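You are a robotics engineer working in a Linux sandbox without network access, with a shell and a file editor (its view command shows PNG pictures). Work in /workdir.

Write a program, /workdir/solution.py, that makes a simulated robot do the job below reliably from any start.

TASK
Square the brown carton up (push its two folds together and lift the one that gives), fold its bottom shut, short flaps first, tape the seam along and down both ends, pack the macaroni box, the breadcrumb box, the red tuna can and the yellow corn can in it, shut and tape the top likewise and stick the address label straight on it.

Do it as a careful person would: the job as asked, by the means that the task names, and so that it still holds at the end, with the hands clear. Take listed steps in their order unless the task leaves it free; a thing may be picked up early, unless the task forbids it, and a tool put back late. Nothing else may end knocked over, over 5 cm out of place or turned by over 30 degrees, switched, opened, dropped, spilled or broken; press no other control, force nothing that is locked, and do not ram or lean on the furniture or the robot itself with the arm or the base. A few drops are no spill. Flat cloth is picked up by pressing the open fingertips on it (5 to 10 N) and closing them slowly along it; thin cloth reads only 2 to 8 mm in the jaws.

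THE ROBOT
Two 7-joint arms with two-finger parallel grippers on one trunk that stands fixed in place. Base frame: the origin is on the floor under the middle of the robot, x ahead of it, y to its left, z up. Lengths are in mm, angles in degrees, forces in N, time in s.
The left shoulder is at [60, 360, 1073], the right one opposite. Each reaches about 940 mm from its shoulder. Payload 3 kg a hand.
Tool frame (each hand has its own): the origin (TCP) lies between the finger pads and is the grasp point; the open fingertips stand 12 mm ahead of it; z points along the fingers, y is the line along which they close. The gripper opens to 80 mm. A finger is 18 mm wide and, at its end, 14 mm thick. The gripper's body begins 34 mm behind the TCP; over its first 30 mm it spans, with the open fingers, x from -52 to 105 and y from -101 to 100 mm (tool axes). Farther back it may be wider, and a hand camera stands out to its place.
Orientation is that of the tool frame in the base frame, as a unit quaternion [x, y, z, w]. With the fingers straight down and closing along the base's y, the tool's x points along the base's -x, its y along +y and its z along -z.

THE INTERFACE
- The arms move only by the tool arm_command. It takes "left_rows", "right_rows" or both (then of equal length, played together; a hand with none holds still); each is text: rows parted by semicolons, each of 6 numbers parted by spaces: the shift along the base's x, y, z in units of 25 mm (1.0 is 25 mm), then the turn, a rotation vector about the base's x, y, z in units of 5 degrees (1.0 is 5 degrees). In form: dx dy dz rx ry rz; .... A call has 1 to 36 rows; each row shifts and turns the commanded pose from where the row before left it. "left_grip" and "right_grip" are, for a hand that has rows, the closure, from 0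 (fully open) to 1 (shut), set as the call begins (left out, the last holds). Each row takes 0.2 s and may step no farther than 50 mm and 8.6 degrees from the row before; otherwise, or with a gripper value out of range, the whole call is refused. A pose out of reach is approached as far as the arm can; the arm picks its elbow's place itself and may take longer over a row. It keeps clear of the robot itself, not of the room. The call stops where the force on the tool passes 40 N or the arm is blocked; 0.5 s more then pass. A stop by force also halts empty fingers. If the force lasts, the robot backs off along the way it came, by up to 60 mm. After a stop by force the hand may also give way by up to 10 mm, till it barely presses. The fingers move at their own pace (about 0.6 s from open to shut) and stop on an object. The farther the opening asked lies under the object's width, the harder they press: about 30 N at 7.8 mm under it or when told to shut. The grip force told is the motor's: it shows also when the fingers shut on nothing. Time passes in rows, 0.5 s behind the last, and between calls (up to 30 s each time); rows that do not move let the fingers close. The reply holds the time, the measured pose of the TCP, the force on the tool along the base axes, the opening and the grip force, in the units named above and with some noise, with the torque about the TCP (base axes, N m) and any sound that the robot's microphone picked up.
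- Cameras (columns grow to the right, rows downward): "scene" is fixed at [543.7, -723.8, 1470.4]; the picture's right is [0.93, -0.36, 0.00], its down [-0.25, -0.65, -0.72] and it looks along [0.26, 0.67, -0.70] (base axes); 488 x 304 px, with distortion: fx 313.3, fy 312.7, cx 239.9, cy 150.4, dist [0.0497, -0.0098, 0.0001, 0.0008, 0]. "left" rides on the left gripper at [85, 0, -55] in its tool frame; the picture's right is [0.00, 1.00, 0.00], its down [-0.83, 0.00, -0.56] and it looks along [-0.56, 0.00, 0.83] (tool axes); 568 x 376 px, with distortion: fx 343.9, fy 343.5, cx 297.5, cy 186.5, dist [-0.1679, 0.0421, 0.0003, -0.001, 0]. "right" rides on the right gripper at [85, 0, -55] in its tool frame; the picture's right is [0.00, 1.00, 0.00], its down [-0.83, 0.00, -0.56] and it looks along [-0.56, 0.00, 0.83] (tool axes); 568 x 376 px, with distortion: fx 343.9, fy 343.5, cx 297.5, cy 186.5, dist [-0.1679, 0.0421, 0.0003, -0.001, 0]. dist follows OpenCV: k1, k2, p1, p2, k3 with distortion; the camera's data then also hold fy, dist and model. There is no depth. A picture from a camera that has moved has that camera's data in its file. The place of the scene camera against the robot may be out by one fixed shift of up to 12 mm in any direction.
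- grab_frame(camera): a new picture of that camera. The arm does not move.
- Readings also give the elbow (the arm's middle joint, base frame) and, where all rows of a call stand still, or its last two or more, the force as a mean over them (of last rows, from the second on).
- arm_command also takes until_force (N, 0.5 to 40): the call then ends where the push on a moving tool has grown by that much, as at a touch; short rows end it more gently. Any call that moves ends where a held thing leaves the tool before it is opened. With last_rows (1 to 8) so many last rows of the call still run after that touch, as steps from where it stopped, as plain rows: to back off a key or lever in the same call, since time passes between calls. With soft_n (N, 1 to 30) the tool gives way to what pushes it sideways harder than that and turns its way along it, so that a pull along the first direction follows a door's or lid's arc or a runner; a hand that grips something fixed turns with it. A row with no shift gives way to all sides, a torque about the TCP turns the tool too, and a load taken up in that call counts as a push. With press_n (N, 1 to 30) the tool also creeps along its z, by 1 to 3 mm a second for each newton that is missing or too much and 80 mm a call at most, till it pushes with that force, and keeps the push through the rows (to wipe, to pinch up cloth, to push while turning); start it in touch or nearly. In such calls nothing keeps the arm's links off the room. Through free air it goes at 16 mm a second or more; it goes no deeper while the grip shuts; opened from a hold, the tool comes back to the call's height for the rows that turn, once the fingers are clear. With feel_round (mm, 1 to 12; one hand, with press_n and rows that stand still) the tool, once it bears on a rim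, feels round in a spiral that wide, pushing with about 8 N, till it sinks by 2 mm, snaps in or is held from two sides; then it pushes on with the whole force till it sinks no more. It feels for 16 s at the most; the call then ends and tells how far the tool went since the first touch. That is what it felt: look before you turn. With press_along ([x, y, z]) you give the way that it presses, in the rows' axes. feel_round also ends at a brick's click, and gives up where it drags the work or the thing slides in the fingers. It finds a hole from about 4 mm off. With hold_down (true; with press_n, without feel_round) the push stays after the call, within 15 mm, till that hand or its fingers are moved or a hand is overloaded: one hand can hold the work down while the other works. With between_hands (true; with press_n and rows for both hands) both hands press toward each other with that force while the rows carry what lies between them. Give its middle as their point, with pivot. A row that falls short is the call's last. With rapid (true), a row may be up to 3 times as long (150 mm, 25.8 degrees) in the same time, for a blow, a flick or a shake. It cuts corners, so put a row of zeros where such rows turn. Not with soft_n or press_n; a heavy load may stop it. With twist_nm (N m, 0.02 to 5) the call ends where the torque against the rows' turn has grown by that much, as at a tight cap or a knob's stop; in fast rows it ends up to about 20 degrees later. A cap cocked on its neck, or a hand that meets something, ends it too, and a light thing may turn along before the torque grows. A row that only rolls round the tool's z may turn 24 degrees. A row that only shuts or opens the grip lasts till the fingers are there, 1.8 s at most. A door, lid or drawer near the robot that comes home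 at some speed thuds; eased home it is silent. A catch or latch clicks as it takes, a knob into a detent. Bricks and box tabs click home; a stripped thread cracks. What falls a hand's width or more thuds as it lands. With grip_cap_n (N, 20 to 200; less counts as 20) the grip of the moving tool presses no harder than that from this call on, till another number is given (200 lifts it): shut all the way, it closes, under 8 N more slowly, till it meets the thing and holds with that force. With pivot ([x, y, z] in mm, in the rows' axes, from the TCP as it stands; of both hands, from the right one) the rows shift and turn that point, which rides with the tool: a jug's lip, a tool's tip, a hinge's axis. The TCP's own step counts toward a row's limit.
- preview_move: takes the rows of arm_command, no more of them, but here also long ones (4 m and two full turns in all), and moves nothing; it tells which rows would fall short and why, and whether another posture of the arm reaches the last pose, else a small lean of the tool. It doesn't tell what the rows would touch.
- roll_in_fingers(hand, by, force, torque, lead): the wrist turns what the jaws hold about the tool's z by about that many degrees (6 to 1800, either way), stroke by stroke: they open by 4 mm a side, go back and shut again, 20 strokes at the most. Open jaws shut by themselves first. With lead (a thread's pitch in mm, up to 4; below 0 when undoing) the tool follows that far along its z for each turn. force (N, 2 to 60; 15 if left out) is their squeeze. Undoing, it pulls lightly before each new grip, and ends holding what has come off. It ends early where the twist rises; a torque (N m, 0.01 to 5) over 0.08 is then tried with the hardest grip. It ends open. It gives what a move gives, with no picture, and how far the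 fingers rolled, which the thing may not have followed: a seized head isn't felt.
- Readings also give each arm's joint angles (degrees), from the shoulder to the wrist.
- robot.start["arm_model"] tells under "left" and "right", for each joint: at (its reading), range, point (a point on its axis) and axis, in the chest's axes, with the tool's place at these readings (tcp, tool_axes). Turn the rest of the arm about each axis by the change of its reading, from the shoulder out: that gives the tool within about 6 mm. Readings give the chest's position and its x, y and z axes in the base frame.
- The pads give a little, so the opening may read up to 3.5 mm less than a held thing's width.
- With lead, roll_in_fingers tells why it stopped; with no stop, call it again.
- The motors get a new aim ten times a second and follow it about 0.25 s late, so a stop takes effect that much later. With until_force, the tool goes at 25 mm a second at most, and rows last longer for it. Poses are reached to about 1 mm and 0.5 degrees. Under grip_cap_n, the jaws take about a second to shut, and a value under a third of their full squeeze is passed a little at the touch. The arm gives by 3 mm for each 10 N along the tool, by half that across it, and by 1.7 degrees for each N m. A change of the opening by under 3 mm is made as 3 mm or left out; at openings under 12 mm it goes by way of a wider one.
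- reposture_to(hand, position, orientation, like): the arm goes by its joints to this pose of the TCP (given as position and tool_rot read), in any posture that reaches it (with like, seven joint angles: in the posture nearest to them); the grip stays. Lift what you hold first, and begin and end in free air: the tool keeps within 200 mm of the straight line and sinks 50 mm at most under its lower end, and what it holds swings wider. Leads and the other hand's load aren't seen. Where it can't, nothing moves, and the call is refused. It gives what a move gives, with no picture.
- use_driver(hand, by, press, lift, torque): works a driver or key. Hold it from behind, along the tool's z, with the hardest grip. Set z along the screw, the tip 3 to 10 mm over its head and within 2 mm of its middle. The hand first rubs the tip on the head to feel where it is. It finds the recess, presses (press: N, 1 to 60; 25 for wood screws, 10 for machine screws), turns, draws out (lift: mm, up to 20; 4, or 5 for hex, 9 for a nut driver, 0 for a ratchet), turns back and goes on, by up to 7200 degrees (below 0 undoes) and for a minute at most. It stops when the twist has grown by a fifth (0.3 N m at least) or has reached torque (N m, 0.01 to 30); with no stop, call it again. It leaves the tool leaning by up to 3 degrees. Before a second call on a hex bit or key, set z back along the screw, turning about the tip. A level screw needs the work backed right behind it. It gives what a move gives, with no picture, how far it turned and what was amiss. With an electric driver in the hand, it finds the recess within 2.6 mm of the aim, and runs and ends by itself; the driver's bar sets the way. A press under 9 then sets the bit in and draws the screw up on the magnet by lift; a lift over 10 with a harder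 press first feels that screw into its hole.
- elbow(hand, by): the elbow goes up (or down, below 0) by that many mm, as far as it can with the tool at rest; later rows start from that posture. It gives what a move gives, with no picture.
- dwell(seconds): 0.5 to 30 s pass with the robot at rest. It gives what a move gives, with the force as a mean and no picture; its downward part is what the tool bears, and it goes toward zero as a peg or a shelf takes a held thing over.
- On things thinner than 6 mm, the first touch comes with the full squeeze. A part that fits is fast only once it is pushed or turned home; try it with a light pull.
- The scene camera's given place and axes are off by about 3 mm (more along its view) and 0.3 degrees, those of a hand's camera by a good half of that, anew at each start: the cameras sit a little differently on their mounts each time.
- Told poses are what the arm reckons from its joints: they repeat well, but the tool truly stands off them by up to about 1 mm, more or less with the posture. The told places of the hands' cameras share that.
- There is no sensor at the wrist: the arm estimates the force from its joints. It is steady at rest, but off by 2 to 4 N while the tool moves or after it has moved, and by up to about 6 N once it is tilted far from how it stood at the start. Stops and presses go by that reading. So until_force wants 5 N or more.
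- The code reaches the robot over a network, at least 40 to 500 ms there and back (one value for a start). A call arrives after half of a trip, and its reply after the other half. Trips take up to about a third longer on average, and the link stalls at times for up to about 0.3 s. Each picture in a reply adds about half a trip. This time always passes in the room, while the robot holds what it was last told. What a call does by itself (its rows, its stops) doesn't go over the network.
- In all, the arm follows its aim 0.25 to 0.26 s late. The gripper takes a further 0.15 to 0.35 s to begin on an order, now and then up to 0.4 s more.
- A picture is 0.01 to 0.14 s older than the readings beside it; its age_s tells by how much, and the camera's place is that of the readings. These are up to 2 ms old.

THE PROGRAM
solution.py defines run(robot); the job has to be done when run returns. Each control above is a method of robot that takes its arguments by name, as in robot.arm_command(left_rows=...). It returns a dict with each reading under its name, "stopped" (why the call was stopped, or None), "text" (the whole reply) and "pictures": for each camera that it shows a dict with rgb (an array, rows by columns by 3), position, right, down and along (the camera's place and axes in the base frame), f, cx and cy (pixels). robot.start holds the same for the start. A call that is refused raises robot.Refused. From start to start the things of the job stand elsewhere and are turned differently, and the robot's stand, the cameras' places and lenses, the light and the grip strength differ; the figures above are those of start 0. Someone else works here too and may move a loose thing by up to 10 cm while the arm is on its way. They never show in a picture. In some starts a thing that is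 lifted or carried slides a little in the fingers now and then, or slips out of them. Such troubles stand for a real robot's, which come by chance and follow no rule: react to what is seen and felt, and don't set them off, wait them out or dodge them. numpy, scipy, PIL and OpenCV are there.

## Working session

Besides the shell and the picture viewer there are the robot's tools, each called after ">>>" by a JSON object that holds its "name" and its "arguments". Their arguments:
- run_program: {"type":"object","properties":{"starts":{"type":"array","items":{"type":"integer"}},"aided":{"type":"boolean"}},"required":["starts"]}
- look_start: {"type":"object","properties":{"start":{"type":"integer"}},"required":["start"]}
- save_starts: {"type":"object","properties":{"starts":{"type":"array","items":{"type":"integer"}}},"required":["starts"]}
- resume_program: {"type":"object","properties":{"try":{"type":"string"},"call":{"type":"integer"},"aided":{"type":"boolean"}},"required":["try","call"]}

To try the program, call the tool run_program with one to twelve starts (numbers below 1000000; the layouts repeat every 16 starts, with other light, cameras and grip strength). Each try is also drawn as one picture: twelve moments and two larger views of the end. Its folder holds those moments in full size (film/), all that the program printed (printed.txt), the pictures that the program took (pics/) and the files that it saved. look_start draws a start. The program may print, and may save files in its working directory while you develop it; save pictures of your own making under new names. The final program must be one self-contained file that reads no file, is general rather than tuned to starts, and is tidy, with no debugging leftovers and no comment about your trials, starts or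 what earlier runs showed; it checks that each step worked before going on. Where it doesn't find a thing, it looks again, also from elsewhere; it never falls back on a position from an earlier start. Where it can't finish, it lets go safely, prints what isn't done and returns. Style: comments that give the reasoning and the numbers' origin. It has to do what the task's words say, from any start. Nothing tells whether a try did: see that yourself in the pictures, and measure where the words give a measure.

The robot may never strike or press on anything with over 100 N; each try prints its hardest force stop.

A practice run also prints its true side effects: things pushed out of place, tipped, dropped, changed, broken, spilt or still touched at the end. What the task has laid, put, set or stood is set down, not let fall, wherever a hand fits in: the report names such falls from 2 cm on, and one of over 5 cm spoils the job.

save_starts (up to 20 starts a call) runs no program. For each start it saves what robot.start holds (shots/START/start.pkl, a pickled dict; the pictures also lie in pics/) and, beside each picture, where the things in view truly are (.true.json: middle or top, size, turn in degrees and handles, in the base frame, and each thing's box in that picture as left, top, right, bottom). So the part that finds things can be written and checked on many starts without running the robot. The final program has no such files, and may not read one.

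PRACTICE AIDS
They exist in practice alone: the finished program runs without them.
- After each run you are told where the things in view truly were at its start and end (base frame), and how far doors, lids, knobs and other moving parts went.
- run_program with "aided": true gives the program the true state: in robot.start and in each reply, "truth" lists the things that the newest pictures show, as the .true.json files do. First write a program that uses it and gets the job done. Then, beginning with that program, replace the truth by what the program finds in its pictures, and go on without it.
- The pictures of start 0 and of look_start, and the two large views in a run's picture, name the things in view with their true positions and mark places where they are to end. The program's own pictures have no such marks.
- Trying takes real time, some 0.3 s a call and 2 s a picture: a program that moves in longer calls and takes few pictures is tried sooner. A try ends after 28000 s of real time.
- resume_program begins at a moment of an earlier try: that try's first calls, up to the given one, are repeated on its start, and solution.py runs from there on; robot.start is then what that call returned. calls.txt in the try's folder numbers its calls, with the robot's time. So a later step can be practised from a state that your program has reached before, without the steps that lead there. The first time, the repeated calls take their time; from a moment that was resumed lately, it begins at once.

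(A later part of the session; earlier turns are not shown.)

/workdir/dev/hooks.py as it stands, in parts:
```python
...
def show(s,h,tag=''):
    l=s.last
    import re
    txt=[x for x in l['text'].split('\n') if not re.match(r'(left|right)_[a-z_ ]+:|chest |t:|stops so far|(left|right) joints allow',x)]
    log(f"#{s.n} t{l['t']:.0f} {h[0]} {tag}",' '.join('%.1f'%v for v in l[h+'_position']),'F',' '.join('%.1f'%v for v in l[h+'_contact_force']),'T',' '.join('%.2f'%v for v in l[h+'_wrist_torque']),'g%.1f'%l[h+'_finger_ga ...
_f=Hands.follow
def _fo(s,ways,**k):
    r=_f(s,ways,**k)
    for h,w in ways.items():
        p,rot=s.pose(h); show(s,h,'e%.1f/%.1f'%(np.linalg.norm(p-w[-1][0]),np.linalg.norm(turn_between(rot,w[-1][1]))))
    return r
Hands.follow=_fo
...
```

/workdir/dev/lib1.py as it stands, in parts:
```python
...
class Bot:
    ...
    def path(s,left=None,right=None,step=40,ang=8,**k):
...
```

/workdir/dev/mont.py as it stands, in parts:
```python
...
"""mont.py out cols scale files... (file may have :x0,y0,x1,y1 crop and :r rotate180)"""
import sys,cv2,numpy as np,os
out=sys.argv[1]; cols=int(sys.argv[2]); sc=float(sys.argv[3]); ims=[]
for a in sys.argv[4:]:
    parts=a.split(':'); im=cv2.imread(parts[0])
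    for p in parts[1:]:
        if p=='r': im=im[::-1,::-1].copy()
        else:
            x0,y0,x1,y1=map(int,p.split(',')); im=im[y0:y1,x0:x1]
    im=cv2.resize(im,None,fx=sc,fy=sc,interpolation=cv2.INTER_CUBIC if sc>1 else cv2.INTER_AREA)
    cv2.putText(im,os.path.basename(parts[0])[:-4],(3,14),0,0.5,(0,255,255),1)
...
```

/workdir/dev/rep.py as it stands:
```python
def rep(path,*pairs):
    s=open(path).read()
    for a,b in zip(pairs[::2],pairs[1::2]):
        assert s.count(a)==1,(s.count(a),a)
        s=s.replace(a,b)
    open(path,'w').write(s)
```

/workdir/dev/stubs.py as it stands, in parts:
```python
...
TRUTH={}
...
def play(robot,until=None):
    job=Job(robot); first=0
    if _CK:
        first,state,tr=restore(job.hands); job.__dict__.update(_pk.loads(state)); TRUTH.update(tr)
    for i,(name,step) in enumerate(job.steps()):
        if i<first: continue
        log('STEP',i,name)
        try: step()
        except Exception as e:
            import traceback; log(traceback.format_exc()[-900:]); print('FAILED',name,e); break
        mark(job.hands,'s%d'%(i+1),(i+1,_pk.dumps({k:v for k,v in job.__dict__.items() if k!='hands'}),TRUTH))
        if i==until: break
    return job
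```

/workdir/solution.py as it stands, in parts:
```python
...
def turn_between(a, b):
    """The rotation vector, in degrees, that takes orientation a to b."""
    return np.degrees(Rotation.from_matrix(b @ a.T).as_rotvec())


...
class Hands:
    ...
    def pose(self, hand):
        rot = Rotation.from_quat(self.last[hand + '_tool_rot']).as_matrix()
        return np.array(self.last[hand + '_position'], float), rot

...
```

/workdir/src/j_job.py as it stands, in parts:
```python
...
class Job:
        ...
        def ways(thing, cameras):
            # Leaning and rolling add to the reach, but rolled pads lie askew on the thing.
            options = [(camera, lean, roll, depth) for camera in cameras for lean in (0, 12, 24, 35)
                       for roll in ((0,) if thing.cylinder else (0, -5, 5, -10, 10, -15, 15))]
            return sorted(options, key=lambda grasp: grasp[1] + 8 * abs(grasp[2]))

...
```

```bash
cd /workdir && cat > dev/p.py <<'EOF'
def run(robot): play(robot)
EOF
python3 - <<'EOF'
import sys; sys.path.insert(0,'dev')
from rep import rep
rep('dev/hooks.py','''    r=_f(s,ways,**k)
    for h,w in ways.items():
        p,rot=s.pose(h); show(s,h,'e%.1f/%.1f'%(np.linalg.norm(p-w[-1][0]),np.linalg.norm(turn_between(rot,w[-1][1]))))
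    return r''','''    import sys
    f=sys._getframe(1); where=''
    while f and not where:
        if type(f.f_locals.get('self')).__name__=='Job': where='%s:%d'%(f.f_code.co_name[:9],f.f_lineno)
        f=f.f_back
    try: return _f(s,ways,**k)
    finally:
        for h,w in ways.items():
            p,rot=s.pose(h); show(s,h,where+' e%.1f/%.1f'%(np.linalg.norm(p-w[-1][0]),np.linalg.norm(turn_between(rot,w[-1][1]))))''')
EOF
cat dev/rep.py dev/last dev/mont.py dev/cam.py; dev/b p.py; wc solution.py
```

```text
def rep(path,*pairs):
    s=open(path).read()
    for a,b in zip(pairs[::2],pairs[1::2]):
        assert s.count(a)==1,(s.count(a),a)
        s=s.replace(a,b)
    open(path,'w').write(s)
#!/bin/bash
ls -d /workdir/runs/* | tail -${1:-1} | head -1
#!/usr/bin/env python3
"""mont.py out cols scale files... (file may have :x0,y0,x1,y1 crop and :r rotate180)"""
import sys,cv2,numpy as np,os
out=sys.argv[1]; cols=int(sys.argv[2]); sc=float(sys.argv[3]); ims=[]
for a in sys.argv[4:]:
    parts=a.split(':'); im=cv2.imread(parts[0])
    for p in parts[1:]:
        if p=='r': im=im[::-1,::-1].copy()
        else:
            x0,y0,x1,y1=map(int,p.split(',')); im=im[y0:y1,x0:x1]
    im=cv2.resize(im,None,fx=sc,fy=sc,interpolation=cv2.INTER_CUBIC if sc>1 else cv2.INTER_AREA)
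    cv2.putText(im,os.path.basename(parts[0])[:-4],(3,14),0,0.5,(0,255,255),1)
    ims.append(im)
H=max(i.shape[0] for i in ims); W=max(i.shape[1] for i in ims)
rows=(len(ims)+cols-1)//cols
M=np.zeros((rows*H,cols*W,3),np.uint8)
for k,im in enumerate(ims): M[k//cols*H:k//cols*H+im.shape[0],k%cols*W:k%cols*W+im.shape[1]]=im
cv2.imwrite(out,M)
import numpy as np, cv2, json
np.set_printoptions(precision=1,suppress=True,linewidth=200)
def load(path):
    path=path[:-4] if path.endswith('.png') else path
    d=json.load(open(path+'.json')); d={k:(np.array(v) if isinstance(v,list) else v) for k,v in d.items()}
    d['rgb']=cv2.imread(path+'.png')[:,:,::-1].copy(); return d
def project(c,P):
    P=np.asarray(P,float)-c['position']; z=P@c['along']; x=P@c['right']/z; y=P@c['down']/z
    k1,k2,p1,p2,k3=c['dist']; r=x*x+y*y; g=1+k1*r+k2*r*r+k3*r**3
    u=(x*g+2*p1*x*y+p2*(r+2*x*x))*c['f']+c['cx']; v=(y*g+p1*(r+2*y*y)+2*p2*x*y)*c['fy']+c['cy']
    bad=(z<=1)|(r>1.6)
    return np.stack([np.where(bad,-1e4,u),np.where(bad,-1e4,v)],-1)
def ray(c,uv):
    K=np.array([[c['f'],0,c['cx']],[0,c['fy'],c['cy']],[0,0,1]])
    n=cv2.undistortPointsIter(np.array(uv,float).reshape(-1,1,2),K,np.array(c['dist'],float),None,None,(3,30,1e-8)).reshape(-1,2)
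    return n[:,:1]*c['right']+n[:,1:]*c['down']+c['along']
def onz(c,uv,z):
    d=ray(c,uv); return c['position']+d*((z-c['position'][2])/d[:,2:])
def ortho(c,o,ex,ey,xr,yr,s=2,grid=20):
    xs=np.arange(xr[0],xr[1],1/s); ys=np.arange(yr[1],yr[0],-1/s)
    P=np.array(o,float)+xs[None,:,None]*np.array(ex)+ys[:,None,None]*np.array(ey)
    uv=project(c,P).astype(np.float32)
    im=cv2.remap(np.ascontiguousarray(c['rgb'][:,:,::-1]),uv[...,0],uv[...,1],cv2.INTER_CUBIC)
    if grid:
        o2=im.copy()
        for x in range(int(np.ceil(xr[0]/grid))*grid,int(xr[1]),grid):
            X=int((x-xr[0])*s); cv2.line(o2,(X,0),(X,im.shape[0]),(255,255,255),1); cv2.putText(im,str(x),(X+1,10),0,0.35,(0,255,255),1)
        for y in range(int(np.ceil(yr[0]/grid))*grid,int(yr[1]),grid):
            Y=int((yr[1]-y)*s); cv2.line(o2,(0,Y),(im.shape[1],Y),(255,255,255),1); cv2.putText(im,str(y),(0,Y-1),0,0.35,(0,255,255),1)
        im=cv2.addWeighted(im,0.75,o2,0.25,0)
    return im
 1059  6268 51100 solution.py
```

>>> {"name": "run_program", "arguments": {"starts": [11,2,15,6], "aided": true}}

```text
start 11: the program crashed; ended at 3 s after 3 calls; force stops 0; side effects: none; picture: runs/029_start11/film.png
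truly, at the start (base frame, mm): brown carton middle [723.0, -125.0, 752.0], turned -90.0 degrees; macaroni box middle [917.0, -98.0, 770.0], turned 162.0 degrees; brown carton inside top [678.0, -125.0, 828.0], turned -90.0 degrees; breadcrumb box middle [922.0, -239.0, 767.0], turned 145.0 degrees; red tuna can middle [578.0, 109.0, 769.0], turned 2.0 degrees; yellow corn can middle [645.0, 199.0, 771.0], turned 38.0 degrees; address label middle [848.0, 145.0, 825.0], turned -90.0 degrees; brown carton back bottom flap middle [634.0, -275.0, 761.0], turned to 0.0 degrees (shut 90.0, open 0.0); brown carton back wall middle [723.0, -275.0, 761.0], turned to 178.0 degrees (shut 90.0, open 0.0); brown carton front bottom flap middle [634.0, -125.0, 752.0], turned to 0.0 degrees (shut 90.0, open 0.0); brown carton left bottom flap middle [638.0, -90.0, 758.0], turned to 0.0 degrees (shut 90.0, open 0.0); brown carton back top flap middle [812.0, -275.0, 761.0], turned to 0.0 degrees (shut 90.0, open 0.0); brown carton left wall middle [723.0, -90.0, 758.0], turned to 2.0 degrees (shut 90.0, open 0.0); red tape gun middle [747.0, -496.0, 779.0], turned 10.0 degrees; brown carton front top flap middle [812.0, -125.0, 752.0], turned to 0.0 degrees (shut 90.0, open 0.0); label feeder middle [874.0, 145.0, 787.0], turned -90.0 degrees
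truly, at the end (base frame, mm): brown carton middle [723.0, -125.0, 752.0], turned -90.0 degrees; macaroni box middle [917.0, -98.0, 770.0], turned 162.0 degrees; brown carton inside top [678.0, -125.0, 828.0], turned -90.0 degrees; breadcrumb box middle [922.0, -239.0, 767.0], turned 145.0 degrees; red tuna can middle [578.0, 109.0, 769.0], turned 2.0 degrees; yellow corn can middle [645.0, 199.0, 771.0], turned 38.0 degrees; address label middle [848.0, 145.0, 825.0], turned -90.0 degrees; brown carton back bottom flap middle [634.0, -275.0, 761.0], turned to 0.0 degrees (shut 90.0, open 0.0); brown carton back wall middle [723.0, -275.0, 761.0], turned to 178.0 degrees (shut 90.0, open 0.0); red tape gun middle [747.0, -496.0, 779.0], turned 10.0 degrees; brown carton left bottom flap middle [638.0, -90.0, 758.0], turned to 0.0 degrees (shut 90.0, open 0.0); brown carton back top flap middle [812.0, -275.0, 761.0], turned to 0.0 degrees (shut 90.0, open 0.0); label feeder middle [874.0, 145.0, 787.0], turned -90.0 degrees
truly, parts that move: brown carton back bottom flap turns from 90 (shut) to 0 (open) degrees: 0 at the start, 0 to 0 on the way, 0 at the end; brown carton back wall turns from 90 (shut) to 0 (open) degrees: 178 at the start, 178 to 178 on the way, 178 at the end; brown carton front bottom flap turns from 90 (shut) to 0 (open) degrees: 0 at the start, 0 to 0 on the way, 0 at the end; brown carton left bottom flap turns from 90 (shut) to 0 (open) degrees: 0 at the start, 0 to 0 on the way, 0 at the end; brown carton back top flap turns from 90 (shut) to 0 (open) degrees: 0 at the start, 0 to 0 on the way, 0 at the end; brown carton left wall turns from 90 (shut) to 0 (open) degrees: 2 at the start, 2 to 2 on the way, 2 at the end; brown carton front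 top flap turns from 90 (shut) to 0 (open) degrees: 0 at the start, 0 to 0 on the way, 0 at the end
Traceback (most recent call last):
  File "solution.py", line 1059, in run
    def run(robot): play(robot)
                    ~~~~^^^^^^^
  File "solution.py", line 1053, in play
    mark(job.hands,'s%d'%(i+1),(i+1,_pk.dumps({k:v for k,v in job.__dict__.items() if k!='hands'}),TRUTH))
                                    ~~~~~~~~~^^^^^^^^^^^^^^^^^^^^^^^^^^^^^^^^^^^^^^^^^^^^^^^^^^^^^
_pickle.PicklingError: Can't pickle <class '<run_path>.Block'>: import of module '<run_path>' failed

start 2: the program crashed; ended at 3 s after 3 calls; force stops 0; side effects: none; picture: runs/029_start2/film.png
truly, at the start (base frame, mm): brown carton middle [688.0, -141.0, 752.0], turned -74.0 degrees; macaroni box middle [721.0, 25.0, 770.0], turned 3.0 degrees; brown carton inside top [646.0, -153.0, 828.0], turned -74.0 degrees; breadcrumb box middle [924.0, -219.0, 767.0], turned 150.0 degrees; red tuna can middle [631.0, 216.0, 769.0], turned 33.0 degrees; yellow corn can middle [762.0, 115.0, 771.0], turned -27.0 degrees; address label middle [879.0, 51.0, 825.0], turned -105.0 degrees; brown carton back bottom flap middle [646.0, -310.0, 761.0], turned to 0.0 degrees (shut 90.0, open 0.0); brown carton front bottom flap middle [603.0, -166.0, 752.0], turned to 0.0 degrees (shut 90.0, open 0.0); brown carton left bottom flap middle [597.0, -131.0, 758.0], turned to 0.0 degrees (shut 90.0, open 0.0); brown carton right bottom flap middle [659.0, -342.0, 754.0], turned to -0.0 degrees (shut 90.0, open 0.0); brown carton back wall middle [731.0, -284.0, 761.0], turned to 178.0 degrees (shut 90.0, open 0.0); brown carton left wall middle [678.0, -107.0, 758.0], turned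 to 2.0 degrees (shut 90.0, open 0.0); brown carton right wall middle [741.0, -318.0, 754.0], turned to 2.0 degrees (shut 90.0, open 0.0); label feeder middle [904.0, 44.0, 787.0], turned -105.0 degrees; brown carton back top flap middle [816.0, -259.0, 761.0], turned to 0.0 degrees (shut 90.0, open 0.0)
truly, at the end (base frame, mm): brown carton middle [688.0, -141.0, 752.0], turned -74.0 degrees; macaroni box middle [721.0, 25.0, 770.0], turned 3.0 degrees; brown carton inside top [646.0, -153.0, 828.0], turned -74.0 degrees; breadcrumb box middle [924.0, -219.0, 767.0], turned 150.0 degrees; red tuna can middle [631.0, 216.0, 769.0], turned 33.0 degrees; yellow corn can middle [762.0, 115.0, 771.0], turned -27.0 degrees; address label middle [879.0, 51.0, 825.0], turned -105.0 degrees; brown carton back bottom flap middle [646.0, -310.0, 761.0], turned to 0.0 degrees (shut 90.0, open 0.0); brown carton right bottom flap middle [659.0, -342.0, 754.0], turned to -0.0 degrees (shut 90.0, open 0.0); brown carton back wall middle [731.0, -284.0, 761.0], turned to 178.0 degrees (shut 90.0, open 0.0); brown carton right wall middle [741.0, -318.0, 754.0], turned to 2.0 degrees (shut 90.0, open 0.0); red tape gun middle [776.0, -485.0, 779.0], turned 14.0 degrees; brown carton front bottom flap middle [603.0, -166.0, 752.0], turned to 0.0 degrees (shut 90.0, open 0.0); brown carton left bottom flap middle [597.0, -131.0, 758.0], turned to 0.0 degrees (shut 90.0, open 0.0); brown carton back top flap middle [816.0, -259.0, 761.0], turned to 0.0 degrees (shut 90.0, open 0.0)
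truly, parts that move: brown carton back bottom flap turns from 90 (shut) to 0 (open) degrees: 0 at the start, 0 to 0 on the way, 0 at the end; brown carton front bottom flap turns from 90 (shut) to 0 (open) degrees: 0 at the start, 0 to 0 on the way, 0 at the end; brown carton left bottom flap turns from 90 (shut) to 0 (open) degrees: 0 at the start, 0 to 0 on the way, 0 at the end; brown carton right bottom flap turns from 90 (shut) to 0 (open) degrees: -0 at the start, -0 to -0 on the way, -0 at the end; brown carton back wall turns from 90 (shut) to 0 (open) degrees: 178 at the start, 178 to 178 on the way, 178 at the end; brown carton left wall turns from 90 (shut) to 0 (open) degrees: 2 at the start, 2 to 2 on the way, 2 at the end; brown carton right wall turns from 90 (shut) to 0 (open) degrees: 2 at the start, 2 to 2 on the way, 2 at the end; brown carton back top flap turns from 90 (shut) to 0 (open) degrees: 0 at the start, 0 to 0 on the way, 0 at the end
Traceback (most recent call last):
  File "solution.py", line 1059, in run
    def run(robot): play(robot)
                    ~~~~^^^^^^^
  File "solution.py", line 1053, in play
    mark(job.hands,'s%d'%(i+1),(i+1,_pk.dumps({k:v for k,v in job.__dict__.items() if k!='hands'}),TRUTH))
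                                    ~~~~~~~~~^^^^^^^^^^^^^^^^^^^^^^^^^^^^^^^^^^^^^^^^^^^^^^^^^^^^^
_pickle.PicklingError: Can't pickle <class '<run_path>.Block'>: import of module '<run_path>' failed

start 15: the program ran to its end; ended at 3 s after 3 calls; force stops 0; side effects: none; picture: runs/029_start15/film.png
truly, at the start (base frame, mm): brown carton middle [711.0, -248.0, 752.0], turned -105.0 degrees; macaroni box middle [895.0, -99.0, 770.0], turned -86.0 degrees; brown carton inside top [668.0, -237.0, 828.0], turned -105.0 degrees; breadcrumb box middle [905.0, -251.0, 767.0], turned -78.0 degrees; red tuna can middle [766.0, -46.0, 769.0], turned 28.0 degrees; yellow corn can middle [737.0, 47.0, 771.0], turned 3.0 degrees; address label middle [878.0, 40.0, 825.0], turned -83.0 degrees; brown carton back bottom flap middle [587.0, -370.0, 761.0], turned to 0.0 degrees (shut 90.0, open 0.0); brown carton right bottom flap middle [582.0, -405.0, 754.0], turned to -0.0 degrees (shut 90.0, open 0.0); brown carton front bottom flap middle [625.0, -225.0, 752.0], turned to 0.0 degrees (shut 90.0, open 0.0); brown carton left bottom flap middle [638.0, -193.0, 758.0], turned to 0.0 degrees (shut 90.0, open 0.0); brown carton back wall middle [673.0, -393.0, 761.0], turned to 178.0 degrees (shut 90.0, open 0.0); brown carton left wall middle [720.0, -214.0, 758.0], turned to 2.0 degrees (shut 90.0, open 0.0); brown carton back top flap middle [759.0, -416.0, 761.0], turned to 0.0 degrees (shut 90.0, open 0.0)
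truly, at the end (base frame, mm): brown carton middle [711.0, -248.0, 752.0], turned -105.0 degrees; macaroni box middle [895.0, -99.0, 770.0], turned -86.0 degrees; brown carton inside top [668.0, -237.0, 828.0], turned -105.0 degrees; breadcrumb box middle [905.0, -251.0, 767.0], turned -78.0 degrees; red tuna can middle [766.0, -46.0, 769.0], turned 28.0 degrees; yellow corn can middle [737.0, 47.0, 771.0], turned 3.0 degrees; address label middle [878.0, 40.0, 825.0], turned -83.0 degrees; brown carton back bottom flap middle [587.0, -370.0, 761.0], turned to 0.0 degrees (shut 90.0, open 0.0); brown carton back wall middle [673.0, -393.0, 761.0], turned to 178.0 degrees (shut 90.0, open 0.0); brown carton back top flap middle [759.0, -416.0, 761.0], turned to 0.0 degrees (shut 90.0, open 0.0); brown carton front bottom flap middle [625.0, -225.0, 752.0], turned to 0.0 degrees (shut 90.0, open 0.0); brown carton left bottom flap middle [638.0, -193.0, 758.0], turned to 0.0 degrees (shut 90.0, open 0.0); brown carton left wall middle [720.0, -214.0, 758.0], turned to 2.0 degrees (shut 90.0, open 0.0); brown carton front top flap middle [797.0, -271.0, 752.0], turned to 0.0 degrees (shut 90.0, open 0.0)
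truly, parts that move: brown carton back bottom flap turns from 90 (shut) to 0 (open) degrees: 0 at the start, 0 to 0 on the way, 0 at the end; brown carton right bottom flap turns from 90 (shut) to 0 (open) degrees: -0 at the start, -0 to -0 on the way, -0 at the end; brown carton front bottom flap turns from 90 (shut) to 0 (open) degrees: 0 at the start, 0 to 0 on the way, 0 at the end; brown carton left bottom flap turns from 90 (shut) to 0 (open) degrees: 0 at the start, 0 to 0 on the way, 0 at the end; brown carton back wall turns from 90 (shut) to 0 (open) degrees: 178 at the start, 178 to 178 on the way, 178 at the end; brown carton left wall turns from 90 (shut) to 0 (open) degrees: 2 at the start, 2 to 2 on the way, 2 at the end; brown carton back top flap turns from 90 (shut) to 0 (open) degrees: 0 at the start, 0 to 0 on the way, 0 at the end; brown carton front top flap turns from 90 (shut) to 0 (open) degrees: 0 at the start, 0 to 0 on the way, 0 at the end
FAILED find the things 'red tape gun'

start 6: the program crashed; ended at 2 s after 3 calls; force stops 0; side effects: none; picture: runs/029_start6/film.png
truly, at the start (base frame, mm): brown carton middle [661.0, -131.0, 752.0], turned -73.0 degrees; macaroni box middle [926.0, -165.0, 770.0], turned 75.0 degrees; brown carton inside top [618.0, -144.0, 828.0], turned -73.0 degrees; breadcrumb box middle [920.0, -310.0, 767.0], turned 9.0 degrees; red tuna can middle [783.0, 64.0, 769.0], turned -161.0 degrees; yellow corn can middle [700.0, 169.0, 771.0], turned -120.0 degrees; address label middle [888.0, 78.0, 825.0], turned -92.0 degrees; brown carton back bottom flap middle [619.0, -300.0, 761.0], turned to 0.0 degrees (shut 90.0, open 0.0); brown carton front bottom flap middle [576.0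, -157.0, 752.0], turned to 0.0 degrees (shut 90.0, open 0.0); brown carton right bottom flap middle [632.0, -333.0, 754.0], turned to -0.0 degrees (shut 90.0, open 0.0); brown carton left bottom flap middle [570.0, -122.0, 758.0], turned to 0.0 degrees (shut 90.0, open 0.0); brown carton left top flap middle [732.0, -73.0, 758.0], turned to 0.0 degrees (shut 90.0, open 0.0); label feeder middle [914.0, 77.0, 787.0], turned -92.0 degrees; brown carton left wall middle [651.0, -98.0, 758.0], turned to 2.0 degrees (shut 90.0, open 0.0); brown carton back wall middle [704.0, -275.0, 761.0], turned to 178.0 degrees (shut 90.0, open 0.0); brown carton front top flap middle [746.0, -106.0, 752.0], turned to 0.0 degrees (shut 90.0, open 0.0)
truly, at the end (base frame, mm): brown carton middle [661.0, -131.0, 752.0], turned -73.0 degrees; macaroni box middle [926.0, -165.0, 770.0], turned 75.0 degrees; brown carton inside top [618.0, -144.0, 828.0], turned -73.0 degrees; breadcrumb box middle [920.0, -310.0, 767.0], turned 9.0 degrees; red tuna can middle [783.0, 64.0, 769.0], turned -161.0 degrees; yellow corn can middle [700.0, 169.0, 771.0], turned -120.0 degrees; address label middle [888.0, 78.0, 825.0], turned -92.0 degrees; brown carton back bottom flap middle [619.0, -300.0, 761.0], turned to 0.0 degrees (shut 90.0, open 0.0); brown carton back wall middle [704.0, -275.0, 761.0], turned to 178.0 degrees (shut 90.0, open 0.0); red tape gun middle [755.0, -496.0, 779.0], turned 13.0 degrees; brown carton back top flap middle [789.0, -250.0, 761.0], turned to 0.0 degrees (shut 90.0, open 0.0); brown carton front bottom flap middle [576.0, -157.0, 752.0], turned to 0.0 degrees (shut 90.0, open 0.0); brown carton left wall middle [651.0, -98.0, 758.0], turned to 2.0 degrees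 (shut 90.0, open 0.0); brown carton left top flap middle [732.0, -73.0, 758.0], turned to 0.0 degrees (shut 90.0, open 0.0); brown carton left bottom flap middle [570.0, -122.0, 758.0], turned to 0.0 degrees (shut 90.0, open 0.0)
truly, parts that move: brown carton back bottom flap turns from 90 (shut) to 0 (open) degrees: 0 at the start, 0 to 0 on the way, 0 at the end; brown carton front bottom flap turns from 90 (shut) to 0 (open) degrees: 0 at the start, 0 to 0 on the way, 0 at the end; brown carton right bottom flap turns from 90 (shut) to 0 (open) degrees: -0 at the start, -0 to -0 on the way, -0 at the end; brown carton left bottom flap turns from 90 (shut) to 0 (open) degrees: 0 at the start, 0 to 0 on the way, 0 at the end; brown carton left top flap turns from 90 (shut) to 0 (open) degrees: 0 at the start, 0 to 0 on the way, 0 at the end; brown carton left wall turns from 90 (shut) to 0 (open) degrees: 2 at the start, 2 to 2 on the way, 2 at the end; brown carton back wall turns from 90 (shut) to 0 (open) degrees: 178 at the start, 178 to 178 on the way, 178 at the end; brown carton front top flap turns from 90 (shut) to 0 (open) degrees: 0 at the start, 0 to 0 on the way, 0 at the end
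Traceback (most recent call last):
  File "solution.py", line 1059, in run
    def run(robot): play(robot)
                    ~~~~^^^^^^^
  File "solution.py", line 1053, in play
    mark(job.hands,'s%d'%(i+1),(i+1,_pk.dumps({k:v for k,v in job.__dict__.items() if k!='hands'}),TRUTH))
                                    ~~~~~~~~~^^^^^^^^^^^^^^^^^^^^^^^^^^^^^^^^^^^^^^^^^^^^^^^^^^^^^
_pickle.PicklingError: Can't pickle <class '<run_path>.Block'>: import of module '<run_path>' failed
```

```bash
cd /workdir && python3 - <<'EOF'
import sys; sys.path.insert(0,'dev')
from rep import rep
rep('dev/stubs.py','''    job=Job(robot); first=0
''','''    import sys,types
    m=sys.modules['jobmod']=types.ModuleType('jobmod')
    for k in (Frame,Block): k.__module__='jobmod'; setattr(m,k.__name__,k)
    job=Job(robot); first=0
    for t in robot.start.get('truth',[]): TRUTH[t['name']]=t
''')
EOF
dev/b p.py; python3 dev/mont.py /tmp/m.png 4 0.85 runs/029_start{11,2,15,6}/pics/*_left.png runs/029_start{11,2,15,6}/pics/*_right.png; ls runs/029_start11/pics runs/029_start11
```

```text
runs/029_start11:
calls.txt
film
film.png
log.txt
pics
printed.txt
solution.py

runs/029_start11/pics:
000_left.json
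000_left.png
000_right.json
000_right.png
000_scene.json
000_scene.png
002_left.json
002_left.png
003_right.json
003_right.png
```

>>> {"name": "run_program", "arguments": {"starts": [11], "aided": true}}

```text
start 11: the program ran to its end; ended at 227 s after 92 calls; force stops 0; side effects: none; picture: runs/030_start11/film.png
truly, at the start (base frame, mm): brown carton middle [723.0, -125.0, 752.0], turned -90.0 degrees; macaroni box middle [917.0, -98.0, 770.0], turned 162.0 degrees; brown carton inside top [678.0, -125.0, 828.0], turned -90.0 degrees; breadcrumb box middle [922.0, -239.0, 767.0], turned 145.0 degrees; red tuna can middle [578.0, 109.0, 769.0], turned 2.0 degrees; yellow corn can middle [645.0, 199.0, 771.0], turned 38.0 degrees; address label middle [848.0, 145.0, 825.0], turned -90.0 degrees; brown carton back bottom flap middle [634.0, -275.0, 761.0], turned to 0.0 degrees (shut 90.0, open 0.0); brown carton back wall middle [723.0, -275.0, 761.0], turned to 178.0 degrees (shut 90.0, open 0.0); brown carton front bottom flap middle [634.0, -125.0, 752.0], turned to 0.0 degrees (shut 90.0, open 0.0); brown carton left bottom flap middle [638.0, -90.0, 758.0], turned to 0.0 degrees (shut 90.0, open 0.0); brown carton back top flap middle [812.0, -275.0, 761.0], turned to 0.0 degrees (shut 90.0, open 0.0); brown carton left wall middle [723.0, -90.0, 758.0], turned to 2.0 degrees (shut 90.0, open 0.0); red tape gun middle [747.0, -496.0, 779.0], turned 10.0 degrees; brown carton front top flap middle [812.0, -125.0, 752.0], turned to 0.0 degrees (shut 90.0, open 0.0); label feeder middle [874.0, 145.0, 787.0], turned -90.0 degrees
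truly, at the end (base frame, mm): brown carton middle [667.0, -203.0, 876.0], turned 0.0 degrees; macaroni box middle [827.0, -271.0, 804.0], turned -90.0 degrees; brown carton inside top [667.0, -126.0, 921.0], turned 0.0 degrees; breadcrumb box middle [828.0, -271.0, 767.0], turned -91.0 degrees; red tuna can middle [578.0, 109.0, 769.0], turned 2.0 degrees; yellow corn can middle [645.0, 199.0, 771.0], turned 38.0 degrees; address label middle [848.0, 145.0, 825.0], turned -90.0 degrees; brown carton front bottom flap middle [667.0, -202.0, 965.0], turned to 0.4 degrees (shut 90.0, open 0.0); brown carton back bottom flap middle [673.0, -49.0, 965.0], turned to 0.0 degrees (shut 90.0, open 0.0); brown carton left bottom flap middle [595.0, -128.0, 932.0], turned to 77.1 degrees (shut 90.0, open 0.0); brown carton right bottom flap middle [745.0, -124.0, 932.0], turned to 77.0 degrees (shut 90.0, open 0.0); brown carton back wall middle [673.0, -49.0, 876.0], turned to 92.6 degrees (shut 90.0, open 0.0); brown carton right wall middle [782.0, -126.0, 876.0], turned to 87.4 degrees (shut 90.0, open 0.0); brown carton left wall middle [558.0, -126.0, 876.0], turned to 87.4 degrees (shut 90.0, open 0.0); brown carton front top flap middle [667.0, -202.0, 788.0], turned to 0.6 degrees (shut 90.0, open 0.0); brown carton back top flap middle [673.0, -49.0, 788.0], turned to 0.1 degrees (shut 90.0, open 0.0)
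truly, parts that move: brown carton back bottom flap turns from 90 (shut) to 0 (open) degrees: 0 at the start, 0 to 0 on the way, 0 at the end; brown carton back wall turns from 90 (shut) to 0 (open) degrees: 178 at the start, 45 to 178 on the way, 92.6 at the end; brown carton front bottom flap turns from 90 (shut) to 0 (open) degrees: 0 at the start, -0.1 to 0.4 on the way, 0.4 at the end; brown carton left bottom flap turns from 90 (shut) to 0 (open) degrees: 0 at the start, 0 to 127.9 on the way, 77.1 at the end; brown carton back top flap turns from 90 (shut) to 0 (open) degrees: 0 at the start, 0 to 0.1 on the way, 0.1 at the end; brown carton left wall turns from 90 (shut) to 0 (open) degrees: 2 at the start, 2 to 135 on the way, 87.4 at the end; brown carton front top flap turns from 90 (shut) to 0 (open) degrees: 0 at the start, 0 to 1 on the way, 0.6 at the end; brown carton left top flap turns from 90 (shut) to 0 (open) degrees: 0 at the start, 0 to 0 on the way, -0 at the end
FAILED shut the bottom a pose was out of reach
```

```bash
cd /workdir && cut -c1-230 runs/030_start11/log.txt | grep -v TRUTH | tail -125
```

```text
#19 pic right
#20 t29 r pick:462 e0.9/0.3 900.0 -228.1 806.7 F -0.2 0.5 2.8 T 0.12 0.20 -0.13 g66.0 q 7 68 5 56 -47 34 -99 
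#21 t31 r pick:463 e0.7/0.3 918.7 -237.6 778.3 F 0.7 0.8 2.0 T -0.03 0.34 -0.12 g66.0 q 7 80 6 39 -44 38 -106 
#22 t33 r pick:463 e0.6/0.4 918.5 -237.5 778.3 F 0.9 0.9 2.3 T -0.08 0.30 -0.17 g49.3 q 7 80 6 39 -44 38 -106 
#23 t34 r pick:464 e1.4/0.4 877.4 -215.9 850.7 F 1.3 -0.3 1.9 T 0.20 0.22 -0.19 g49.3 q 8 58 4 68 -49 33 -96 
#24 t42 r set_down:472 e0.8/0.6 828.1 -274.4 803.2 F -0.4 -0.1 0.1 T -0.08 -0.17 -0.18 g49.2 q -3 69 5 50 31 69 75 
#25 t44 r set_down:473 e0.9/0.2 828.9 -274.8 779.0 F -0.5 -0.9 0.5 T -0.04 -0.13 -0.11 g49.2 q -3 72 5 47 31 69 75 
#26 t45 r set_down:474 e0.7/0.6 828.5 -274.7 778.8 F -1.1 -0.5 0.5 T -0.11 -0.16 -0.13 g64.2 q -3 72 5 48 31 68 76 
#27 t47 r set_down:475 e0.9/0.6 834.4 -314.1 835.9 F -1.5 -0.5 0.8 T -0.19 -0.26 -0.27 g64.2 q -6 68 5 46 31 74 76 
#29 t58 r travel_al:432 e1.7/0.6 851.8 -118.7 867.8 F 0.5 0.9 3.7 T -0.06 0.14 -0.21 g80.0 q 4 56 9 78 -54 1 -135 
#29 t58 l travel_al:432 e0.8/0.3 520.4 215.4 1100.5 F 1.7 -0.1 -1.2 T -0.19 0.03 0.22 g80.0 q 10 -12 6 128 1 64 16 
#30 pic right
#31 t59 r pull_near:529 e0.5/0.5 911.4 -99.4 816.8 F 1.0 0.9 2.3 T 0.01 0.20 -0.19 g0.0 q 4 79 22 46 -47 13 -155 
#32 t62 r pull_near:531 e3.5/0.1 866.5 -145.5 805.1 F 2.8 0.1 7.5 T -0.02 0.26 -0.04 g0.0 q 3 66 9 70 -54 -1 -138 
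#33 t64 r pull_near:532 e0.7/0.1 818.1 -160.8 874.7 F 0.3 1.4 3.6 T -0.12 0.12 -0.23 g0.0 q 7 48 0 91 -54 -7 -132 
#34 t66 r pull_near:533 e0.9/0.1 818.2 -161.0 874.7 F 0.2 1.6 3.3 T -0.10 0.15 -0.22 g79.8 q 7 48 0 91 -54 -7 -132 
#35 pic right
#36 t69 r travel_al:432 e1.0/0.2 836.1 -130.3 865.6 F 0.9 0.1 3.1 T 0.05 0.16 -0.24 g79.8 q 9 54 12 72 -37 38 -122 
#36 t69 l travel_al:432 e0.7/0.2 519.6 214.4 1099.8 F 0.5 0.5 0.0 T -0.19 -0.03 0.11 g80.0 q 10 -12 6 128 1 64 16 
#37 pic right
#38 t70 r pick:462 e0.2/0.2 857.5 -137.0 814.5 F -0.1 0.3 2.0 T -0.08 0.05 -0.07 g69.8 q 10 64 11 61 -36 38 -124 
#39 t72 r pick:463 e0.5/0.2 871.5 -140.8 782.7 F 0.0 -0.7 2.6 T 0.14 0.10 0.06 g69.8 q 10 72 11 52 -35 40 -126 
#40 t74 r pick:463 e0.6/0.3 871.5 -140.9 782.9 F 0.5 -0.5 2.9 T 0.24 0.03 0.00 g52.8 q 10 72 11 52 -35 40 -126 
#41 t76 r pick:464 e0.4/0.3 840.0 -131.8 863.2 F 1.5 0.2 1.4 T 0.10 0.23 -0.04 g52.8 q 9 55 12 70 -36 39 -122 
#42 t84 r set_down:472 e0.6/0.3 827.8 -272.3 841.4 F -0.1 0.5 -0.7 T -0.24 -0.09 -0.12 g52.8 q 5 58 -5 63 32 61 75 
#43 t86 r set_down:473 e0.7/0.3 827.7 -272.9 817.0 F -1.2 -0.6 1.2 T -0.08 -0.24 -0.14 g52.8 q 4 60 -4 62 32 60 75 stopped in row 1 (right hand): UF
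#44 t87 r set_down:474 e0.1/0.0 827.7 -272.9 817.1 F -1.4 -0.3 1.3 T -0.11 -0.22 -0.13 g67.8 q 4 60 -4 62 32 60 75 
#45 t88 r set_down:475 e0.6/0.6 827.6 -301.7 880.6 F -0.8 -0.2 1.4 T -0.07 -0.15 -0.23 g67.8 q 2 55 -5 63 31 66 75 
#46 t92 r travel_al:432 e0.8/0.6 614.0 -200.8 1017.9 F -0.4 -1.3 0.9 T 0.11 -0.01 -0.27 g79.8 q 14 12 1 108 1 67 14 
#46 t92 l travel_al:432 e0.7/0.2 519.4 215.4 1100.0 F 0.4 -0.4 -0.4 T 0.01 -0.02 0.10 g80.0 q 10 -12 6 128 1 64 16 
#47 pic right
MARK s2 call 47 real 65
STEP 2 square the carton up
#48 t96 l square_up:604 e0.8/0.2 662.2 1.8 822.3 F -0.8 -0.6 -0.8 T 0.05 -0.27 0.11 g48.0 q 18 45 14 90 -12 44 -52 
#48 t96 r square_up:604 e0.5/0.4 670.2 -400.5 830.8 F 0.3 -1.9 -0.2 T 0.21 0.05 -0.05 g47.8 q 8 31 -12 113 11 35 78 
#49 t97 l square_up:605 e0.7/0.3 662.0 1.6 767.5 F -0.8 -0.7 0.2 T 0.00 -0.17 0.08 g48.0 q 19 51 13 88 -14 40 -51 
#49 t97 r square_up:605 e1.5/0.3 669.8 -400.8 776.5 F -0.9 -1.1 1.3 T 0.07 -0.15 -0.20 g47.8 q 7 38 -11 111 13 31 77 
#50 t99 l square_up:607 e12.6/0.7 664.7 -7.4 762.5 F -2.3 26.0 3.5 T 0.08 -0.02 -0.36 g48.2 q 20 53 13 85 -14 42 -51 
#50 t99 r square_up:607 e14.2/0.7 670.4 -394.1 771.8 F 0.7 -26.4 1.6 T -0.22 0.00 0.00 g47.8 q 8 39 -11 111 13 30 78 
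#51 t104 l square_up:610 e5.3/1.3 663.9 -1.2 765.0 F -0.5 10.6 3.2 T -0.75 -0.24 -0.09 g48.0 q 18 52 13 88 -13 39 -52 
#51 t104 r square_up:610 e5.4/0.3 670.2 -324.4 896.2 F 0.9 -10.2 0.7 T -0.03 -0.04 -0.16 g47.8 q 16 24 -13 113 8 43 88 
#53 t110 r square_up:612 e1.1/0.3 669.8 -398.8 797.1 F -0.3 -1.1 1.0 T 0.03 -0.08 -0.01 g47.8 q 8 35 -12 112 13 33 77 
#54 t115 l square_up:618 e0.7/0.4 508.4 -165.2 771.9 F -0.3 -0.1 -1.9 T -0.19 -0.29 0.07 g60.0 q 110 81 -60 107 -7 5 99 
#55 t116 l square_up:619 e0.7/0.3 552.1 -164.5 769.8 F 0.5 -1.1 -2.7 T -0.11 -0.32 0.18 g60.0 q 103 82 -60 101 -7 3 97 
#56 t118 l square_up:620 e5.5/0.5 552.1 -164.8 766.8 F -0.4 1.4 11.1 T 0.03 -0.46 0.24 g60.1 q 103 83 -60 101 -7 4 98 
#57 t123 r square_up:621 e8.2/0.4 670.5 -138.5 873.9 F -1.5 -3.2 15.1 T 0.23 0.16 -0.07 g47.8 q 28 31 -9 104 7 44 104 
#59 t136 r square_up:623 e0.5/0.3 670.0 -283.1 912.3 F 0.4 -0.7 0.8 T -0.05 0.11 -0.21 g47.8 q 19 23 -13 112 7 45 92 
#60 t137 l square_up:624 e0.3/0.4 499.0 -165.0 771.0 F 1.9 0.2 -2.5 T -0.14 -0.13 0.09 g60.0 q 112 81 -60 108 -5 4 99 
MARK s3 call 60 real 100
STEP 3 stand it bottom up
#61 t143 l look_at_c:418 e1.4/0.6 535.5 18.9 1167.8 F 1.3 -0.4 -0.6 T -0.11 -0.14 0.06 g80.0 q 128 -9 -89 105 -9 68 -2 
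#61 t143 r look_at_c:418 e1.0/0.5 537.3 -271.8 1167.8 F 0.3 0.3 0.8 T -0.07 -0.01 -0.15 g79.8 q 24 -17 -13 123 0 67 -33 
#62 pic left
#63 pic right
#64 t148 l quarter_t:649 e1.0/0.5 660.9 42.3 868.2 F 0.8 1.1 -3.9 T -0.58 -0.35 -0.20 g35.8 q 137 -79 -107 115 30 2 20 
#64 t148 r quarter_t:649 e1.7/0.6 661.4 -293.4 869.4 F -2.4 0.1 3.3 T -0.40 -0.10 -0.58 g36.2 q 12 36 -24 114 94 81 -7 
#65 t149 l quarter_t:650 e1.3/0.4 663.1 14.3 867.5 F 0.9 0.5 -4.3 T -0.49 -0.19 -0.16 g35.8 q 142 -80 -107 113 30 0 21 
#65 t149 r quarter_t:650 e1.4/0.5 662.5 -266.6 866.8 F -0.9 -0.2 3.0 T -0.50 -0.11 -0.33 g36.2 q 14 35 -23 115 95 78 -6 
#66 t151 l quarter_t:652 e4.2/0.5 663.8 1.8 867.6 F 1.2 7.3 -5.2 T -0.59 -0.23 -0.14 g35.8 q 144 -80 -107 112 30 -1 21 
#66 t151 r quarter_t:652 e4.9/0.7 662.4 -254.8 866.7 F -1.7 -6.6 2.8 T -0.49 -0.06 -0.39 g36.2 q 15 35 -22 116 96 77 -6 
#67 t155 l quarter_t:653 e5.2/0.2 691.7 3.8 900.9 F 1.9 9.1 -3.4 T -0.57 -0.09 -0.19 g35.8 q 163 -65 -132 78 35 64 116 
#67 t155 r quarter_t:653 e3.3/0.6 689.8 -252.1 900.4 F -2.2 -9.0 1.1 T -0.36 -0.16 -0.55 g36.2 q 7 53 -21 78 73 109 94 
#68 t156 l quarter_t:654 e5.5/0.1 692.5 3.7 886.2 F 1.8 9.0 -3.8 T -0.53 -0.05 -0.19 g35.8 q 163 -67 -133 77 35 64 115 
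#68 t156 r quarter_t:654 e4.2/0.6 690.4 -253.0 885.2 F -2.8 -8.4 0.8 T -0.20 -0.07 -0.56 g36.2 q 6 55 -21 77 73 108 93 
#69 t157 l quarter_t:655 e0.5/0.2 689.7 43.5 886.7 F 0.2 0.9 -4.6 T -0.58 -0.05 -0.06 g35.8 q 159 -65 -133 81 34 66 114 
#69 t157 r quarter_t:655 e1.5/0.6 689.5 -293.3 885.1 F -2.3 -1.1 0.5 T -0.16 0.03 -0.56 g36.2 q 4 57 -23 74 72 112 92 
#70 t161 l quarter_t:656 e0.5/0.6 689.6 43.6 886.6 F 1.3 2.2 -4.5 T -0.56 -0.18 -0.15 g35.8 q 149 -61 -121 101 32 31 67 
#70 t161 r quarter_t:656 e1.7/0.4 689.9 -293.0 884.9 F -2.0 0.3 1.3 T -0.29 -0.07 -0.58 g36.2 q 10 42 -24 98 78 88 39 
MARK s4 call 70 real 116
STEP 4 fold the short bottom flaps
#71 t166 l look_at_c:418 e1.7/0.5 506.0 9.9 1187.5 F 0.2 -0.8 -1.1 T -0.03 -0.17 0.13 g79.8 q 120 -14 -75 105 -14 72 3 
#71 t166 r look_at_c:418 e0.7/0.2 505.4 -280.1 1188.5 F 0.1 -1.0 0.5 T 0.15 0.12 -0.07 g79.8 q 30 -23 -17 126 -4 71 -30 
#72 pic left
#73 pic right
#74 t172 l crease_sh:677 e1.2/0.4 651.9 32.4 982.2 F 0.2 0.6 -3.6 T -0.58 -0.20 -0.07 g49.8 q 141 -51 -112 111 39 31 67 
#74 t172 r crease_sh:677 e0.5/0.2 651.8 -281.8 981.4 F -2.3 -0.4 1.2 T -0.19 -0.03 -0.43 g49.8 q 15 27 -29 109 76 91 42 
#75 t173 l crease_sh:678 e0.7/0.4 652.1 7.9 981.7 F 1.5 1.7 -4.4 T -0.69 -0.18 -0.14 g49.8 q 144 -52 -112 110 40 28 68 
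#75 t173 r crease_sh:678 e0.6/0.3 651.7 -257.2 980.9 F -1.7 1.3 2.7 T -0.51 -0.25 -0.33 g49.8 q 17 26 -28 110 77 88 43 
#76 t178 l crease_sh:679 e3.0/0.4 651.0 -29.9 923.6 F 1.1 -3.6 1.8 T -0.32 -0.18 -0.01 g49.8 q 162 -46 -127 106 28 24 84 
#76 t178 r crease_sh:679 e3.9/0.4 651.9 -218.4 924.2 F -2.4 2.4 6.4 T -0.22 -0.13 -0.16 g49.8 q 28 27 -29 112 72 70 47 
#78 t200 l crease_sh:682 e0.6/0.5 651.7 21.9 987.7 F 0.3 1.5 -5.1 T -0.63 -0.21 -0.07 g49.8 q 144 -46 -114 111 33 29 77 
#78 t200 r crease_sh:682 e0.6/0.5 651.4 -270.0 986.9 F -0.2 -0.1 1.3 T -0.20 -0.08 -0.31 g49.8 q 20 23 -30 111 71 83 46 
MARK s5 call 78 real 146
STEP 5 turn its seam toward the robot
#79 t206 l look_at_c:418 e1.2/0.4 507.2 10.1 1188.2 F -1.1 0.2 -1.9 T -0.15 -0.12 0.10 g79.8 q 121 -15 -75 105 -15 72 4 
#79 t206 r look_at_c:418 e1.2/0.3 506.9 -279.5 1187.6 F 0.5 -0.8 0.6 T -0.02 0.07 -0.15 g79.8 q 34 -24 -21 126 -6 71 -29 
#80 pic left
#81 pic right
#82 t212 r travel_al:432 e0.7/0.4 573.5 -124.9 1040.3 F 0.4 -1.7 0.6 T 0.17 0.09 -0.12 g30.2 q 27 4 -3 117 0 57 114 
#82 t212 l travel_al:432 e1.9/0.2 521.6 215.7 1099.2 F -0.2 -0.1 -0.8 T -0.16 -0.23 0.06 g79.8 q 87 -28 -61 126 -26 70 38 
#83 t212 r swing_rou:695 e1.0/0.2 574.0 -124.3 981.0 F 0.9 -1.4 0.1 T 0.02 0.14 -0.16 g30.2 q 27 9 -2 121 0 49 114 
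#84 t214 r swing_rou:696 e0.6/0.2 574.3 -124.3 980.5 F 1.3 -1.2 -0.2 T 0.00 0.13 -0.06 g3.1 q 27 9 -2 121 0 49 114 
#85 t218 r swing_rou:698 e0.7/0.5 667.4 -201.8 980.4 F 0.1 -0.8 0.9 T -0.12 -0.06 -0.19 g3.1 q 15 18 -1 106 0 54 14 
#86 t219 r swing_rou:699 e0.9/0.5 667.3 -201.8 980.5 F 0.1 -0.5 0.7 T -0.11 -0.01 -0.12 g30.1 q 15 18 -1 106 0 54 14 
#87 t220 r swing_rou:700 e0.5/0.5 667.5 -201.9 1040.2 F 1.1 -0.8 -0.5 T -0.05 0.08 -0.08 g30.1 q 15 15 0 103 0 61 14 
MARK s6 call 87 real 162
STEP 6 shut the bottom
#88 t222 l look_at_c:418 e2.1/0.2 531.7 19.1 1190.0 F -0.3 -0.5 -1.0 T -0.10 -0.25 0.25 g79.8 q 128 -14 -85 102 -15 73 1 
#88 t222 r look_at_c:418 e1.2/0.4 532.5 -271.0 1189.4 F -0.7 0.0 1.2 T 0.01 0.08 -0.22 g80.0 q 13 -17 -3 121 2 71 -35 
#89 pic left
#90 pic right
#91 t225 l spread_lo:713 e2.0/0.1 671.1 12.8 1068.8 F 0.2 -0.8 -1.4 T -0.06 -0.12 0.04 g49.8 q 160 -46 -111 82 -37 74 -41 
#91 t225 r spread_lo:713 e0.4/0.4 669.9 -263.5 1069.9 F -0.3 -1.3 0.3 T 0.07 -0.01 -0.09 g50.0 q 13 11 -7 104 10 63 -87 
#92 t227 l spread_lo:714 e67.8/0.5 670.5 -29.8 1054.0 F -1.7 -0.2 -1.9 T -0.14 -0.40 0.12 g49.8 q 163 -68 -91 75 -64 87 -30 left hand out of reach, approached as far as the arm can: row 2 (row 2: joint 1 at its end (1 is at the sh
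#92 t227 r spread_lo:714 e41.8/0.4 670.7 -183.3 1039.9 F -0.1 -1.2 1.0 T 0.16 0.01 -0.20 g50.0 q 17 15 -3 103 10 59 -81 left hand out of reach, approached as far as the arm can: row 2 (row 2: joint 1 at its end (1 is at the should
Traceback (most recent call last):
  File "solution.py", line 1054, in play
    try: step()
         ~~~~^^
  File "solution.py", line 721, in shut_bottom
    self.spread_long_flaps(65)
    ~~~~~~~~~~~~~~~~~~~~~~^^^^
  File "solution.py", line 714, in spread_long_flaps
    follow((-10, 100), (-10, 58))
    ~~~~~~^^^^^^^^^^^^^^^^^^^^^^^
  File "solution.py", line 711, in follow
    hands.follow({h: [poses(*stage)[h] for stage in stages] for h in (L, R)}, **options)
    ~~~~~~~~~~~~^^^^^^^^^^^^^^^^^^^^^^^^^^^^^^^^^^^^^^^^^^^^^^^^^^^^^^^^^^^^^^^^^^^^^^^^
  File "solution.py", line 989, in _fo
    try: return _f(s,ways,**k)
                ~~^^^^^^^^^^^^
  File "solution.py", line 204, in follow
    raise Stopped(reply['stopped'] or 'a pose was out of reach')
<run_path>.Stopped: a pose was out of reach
```

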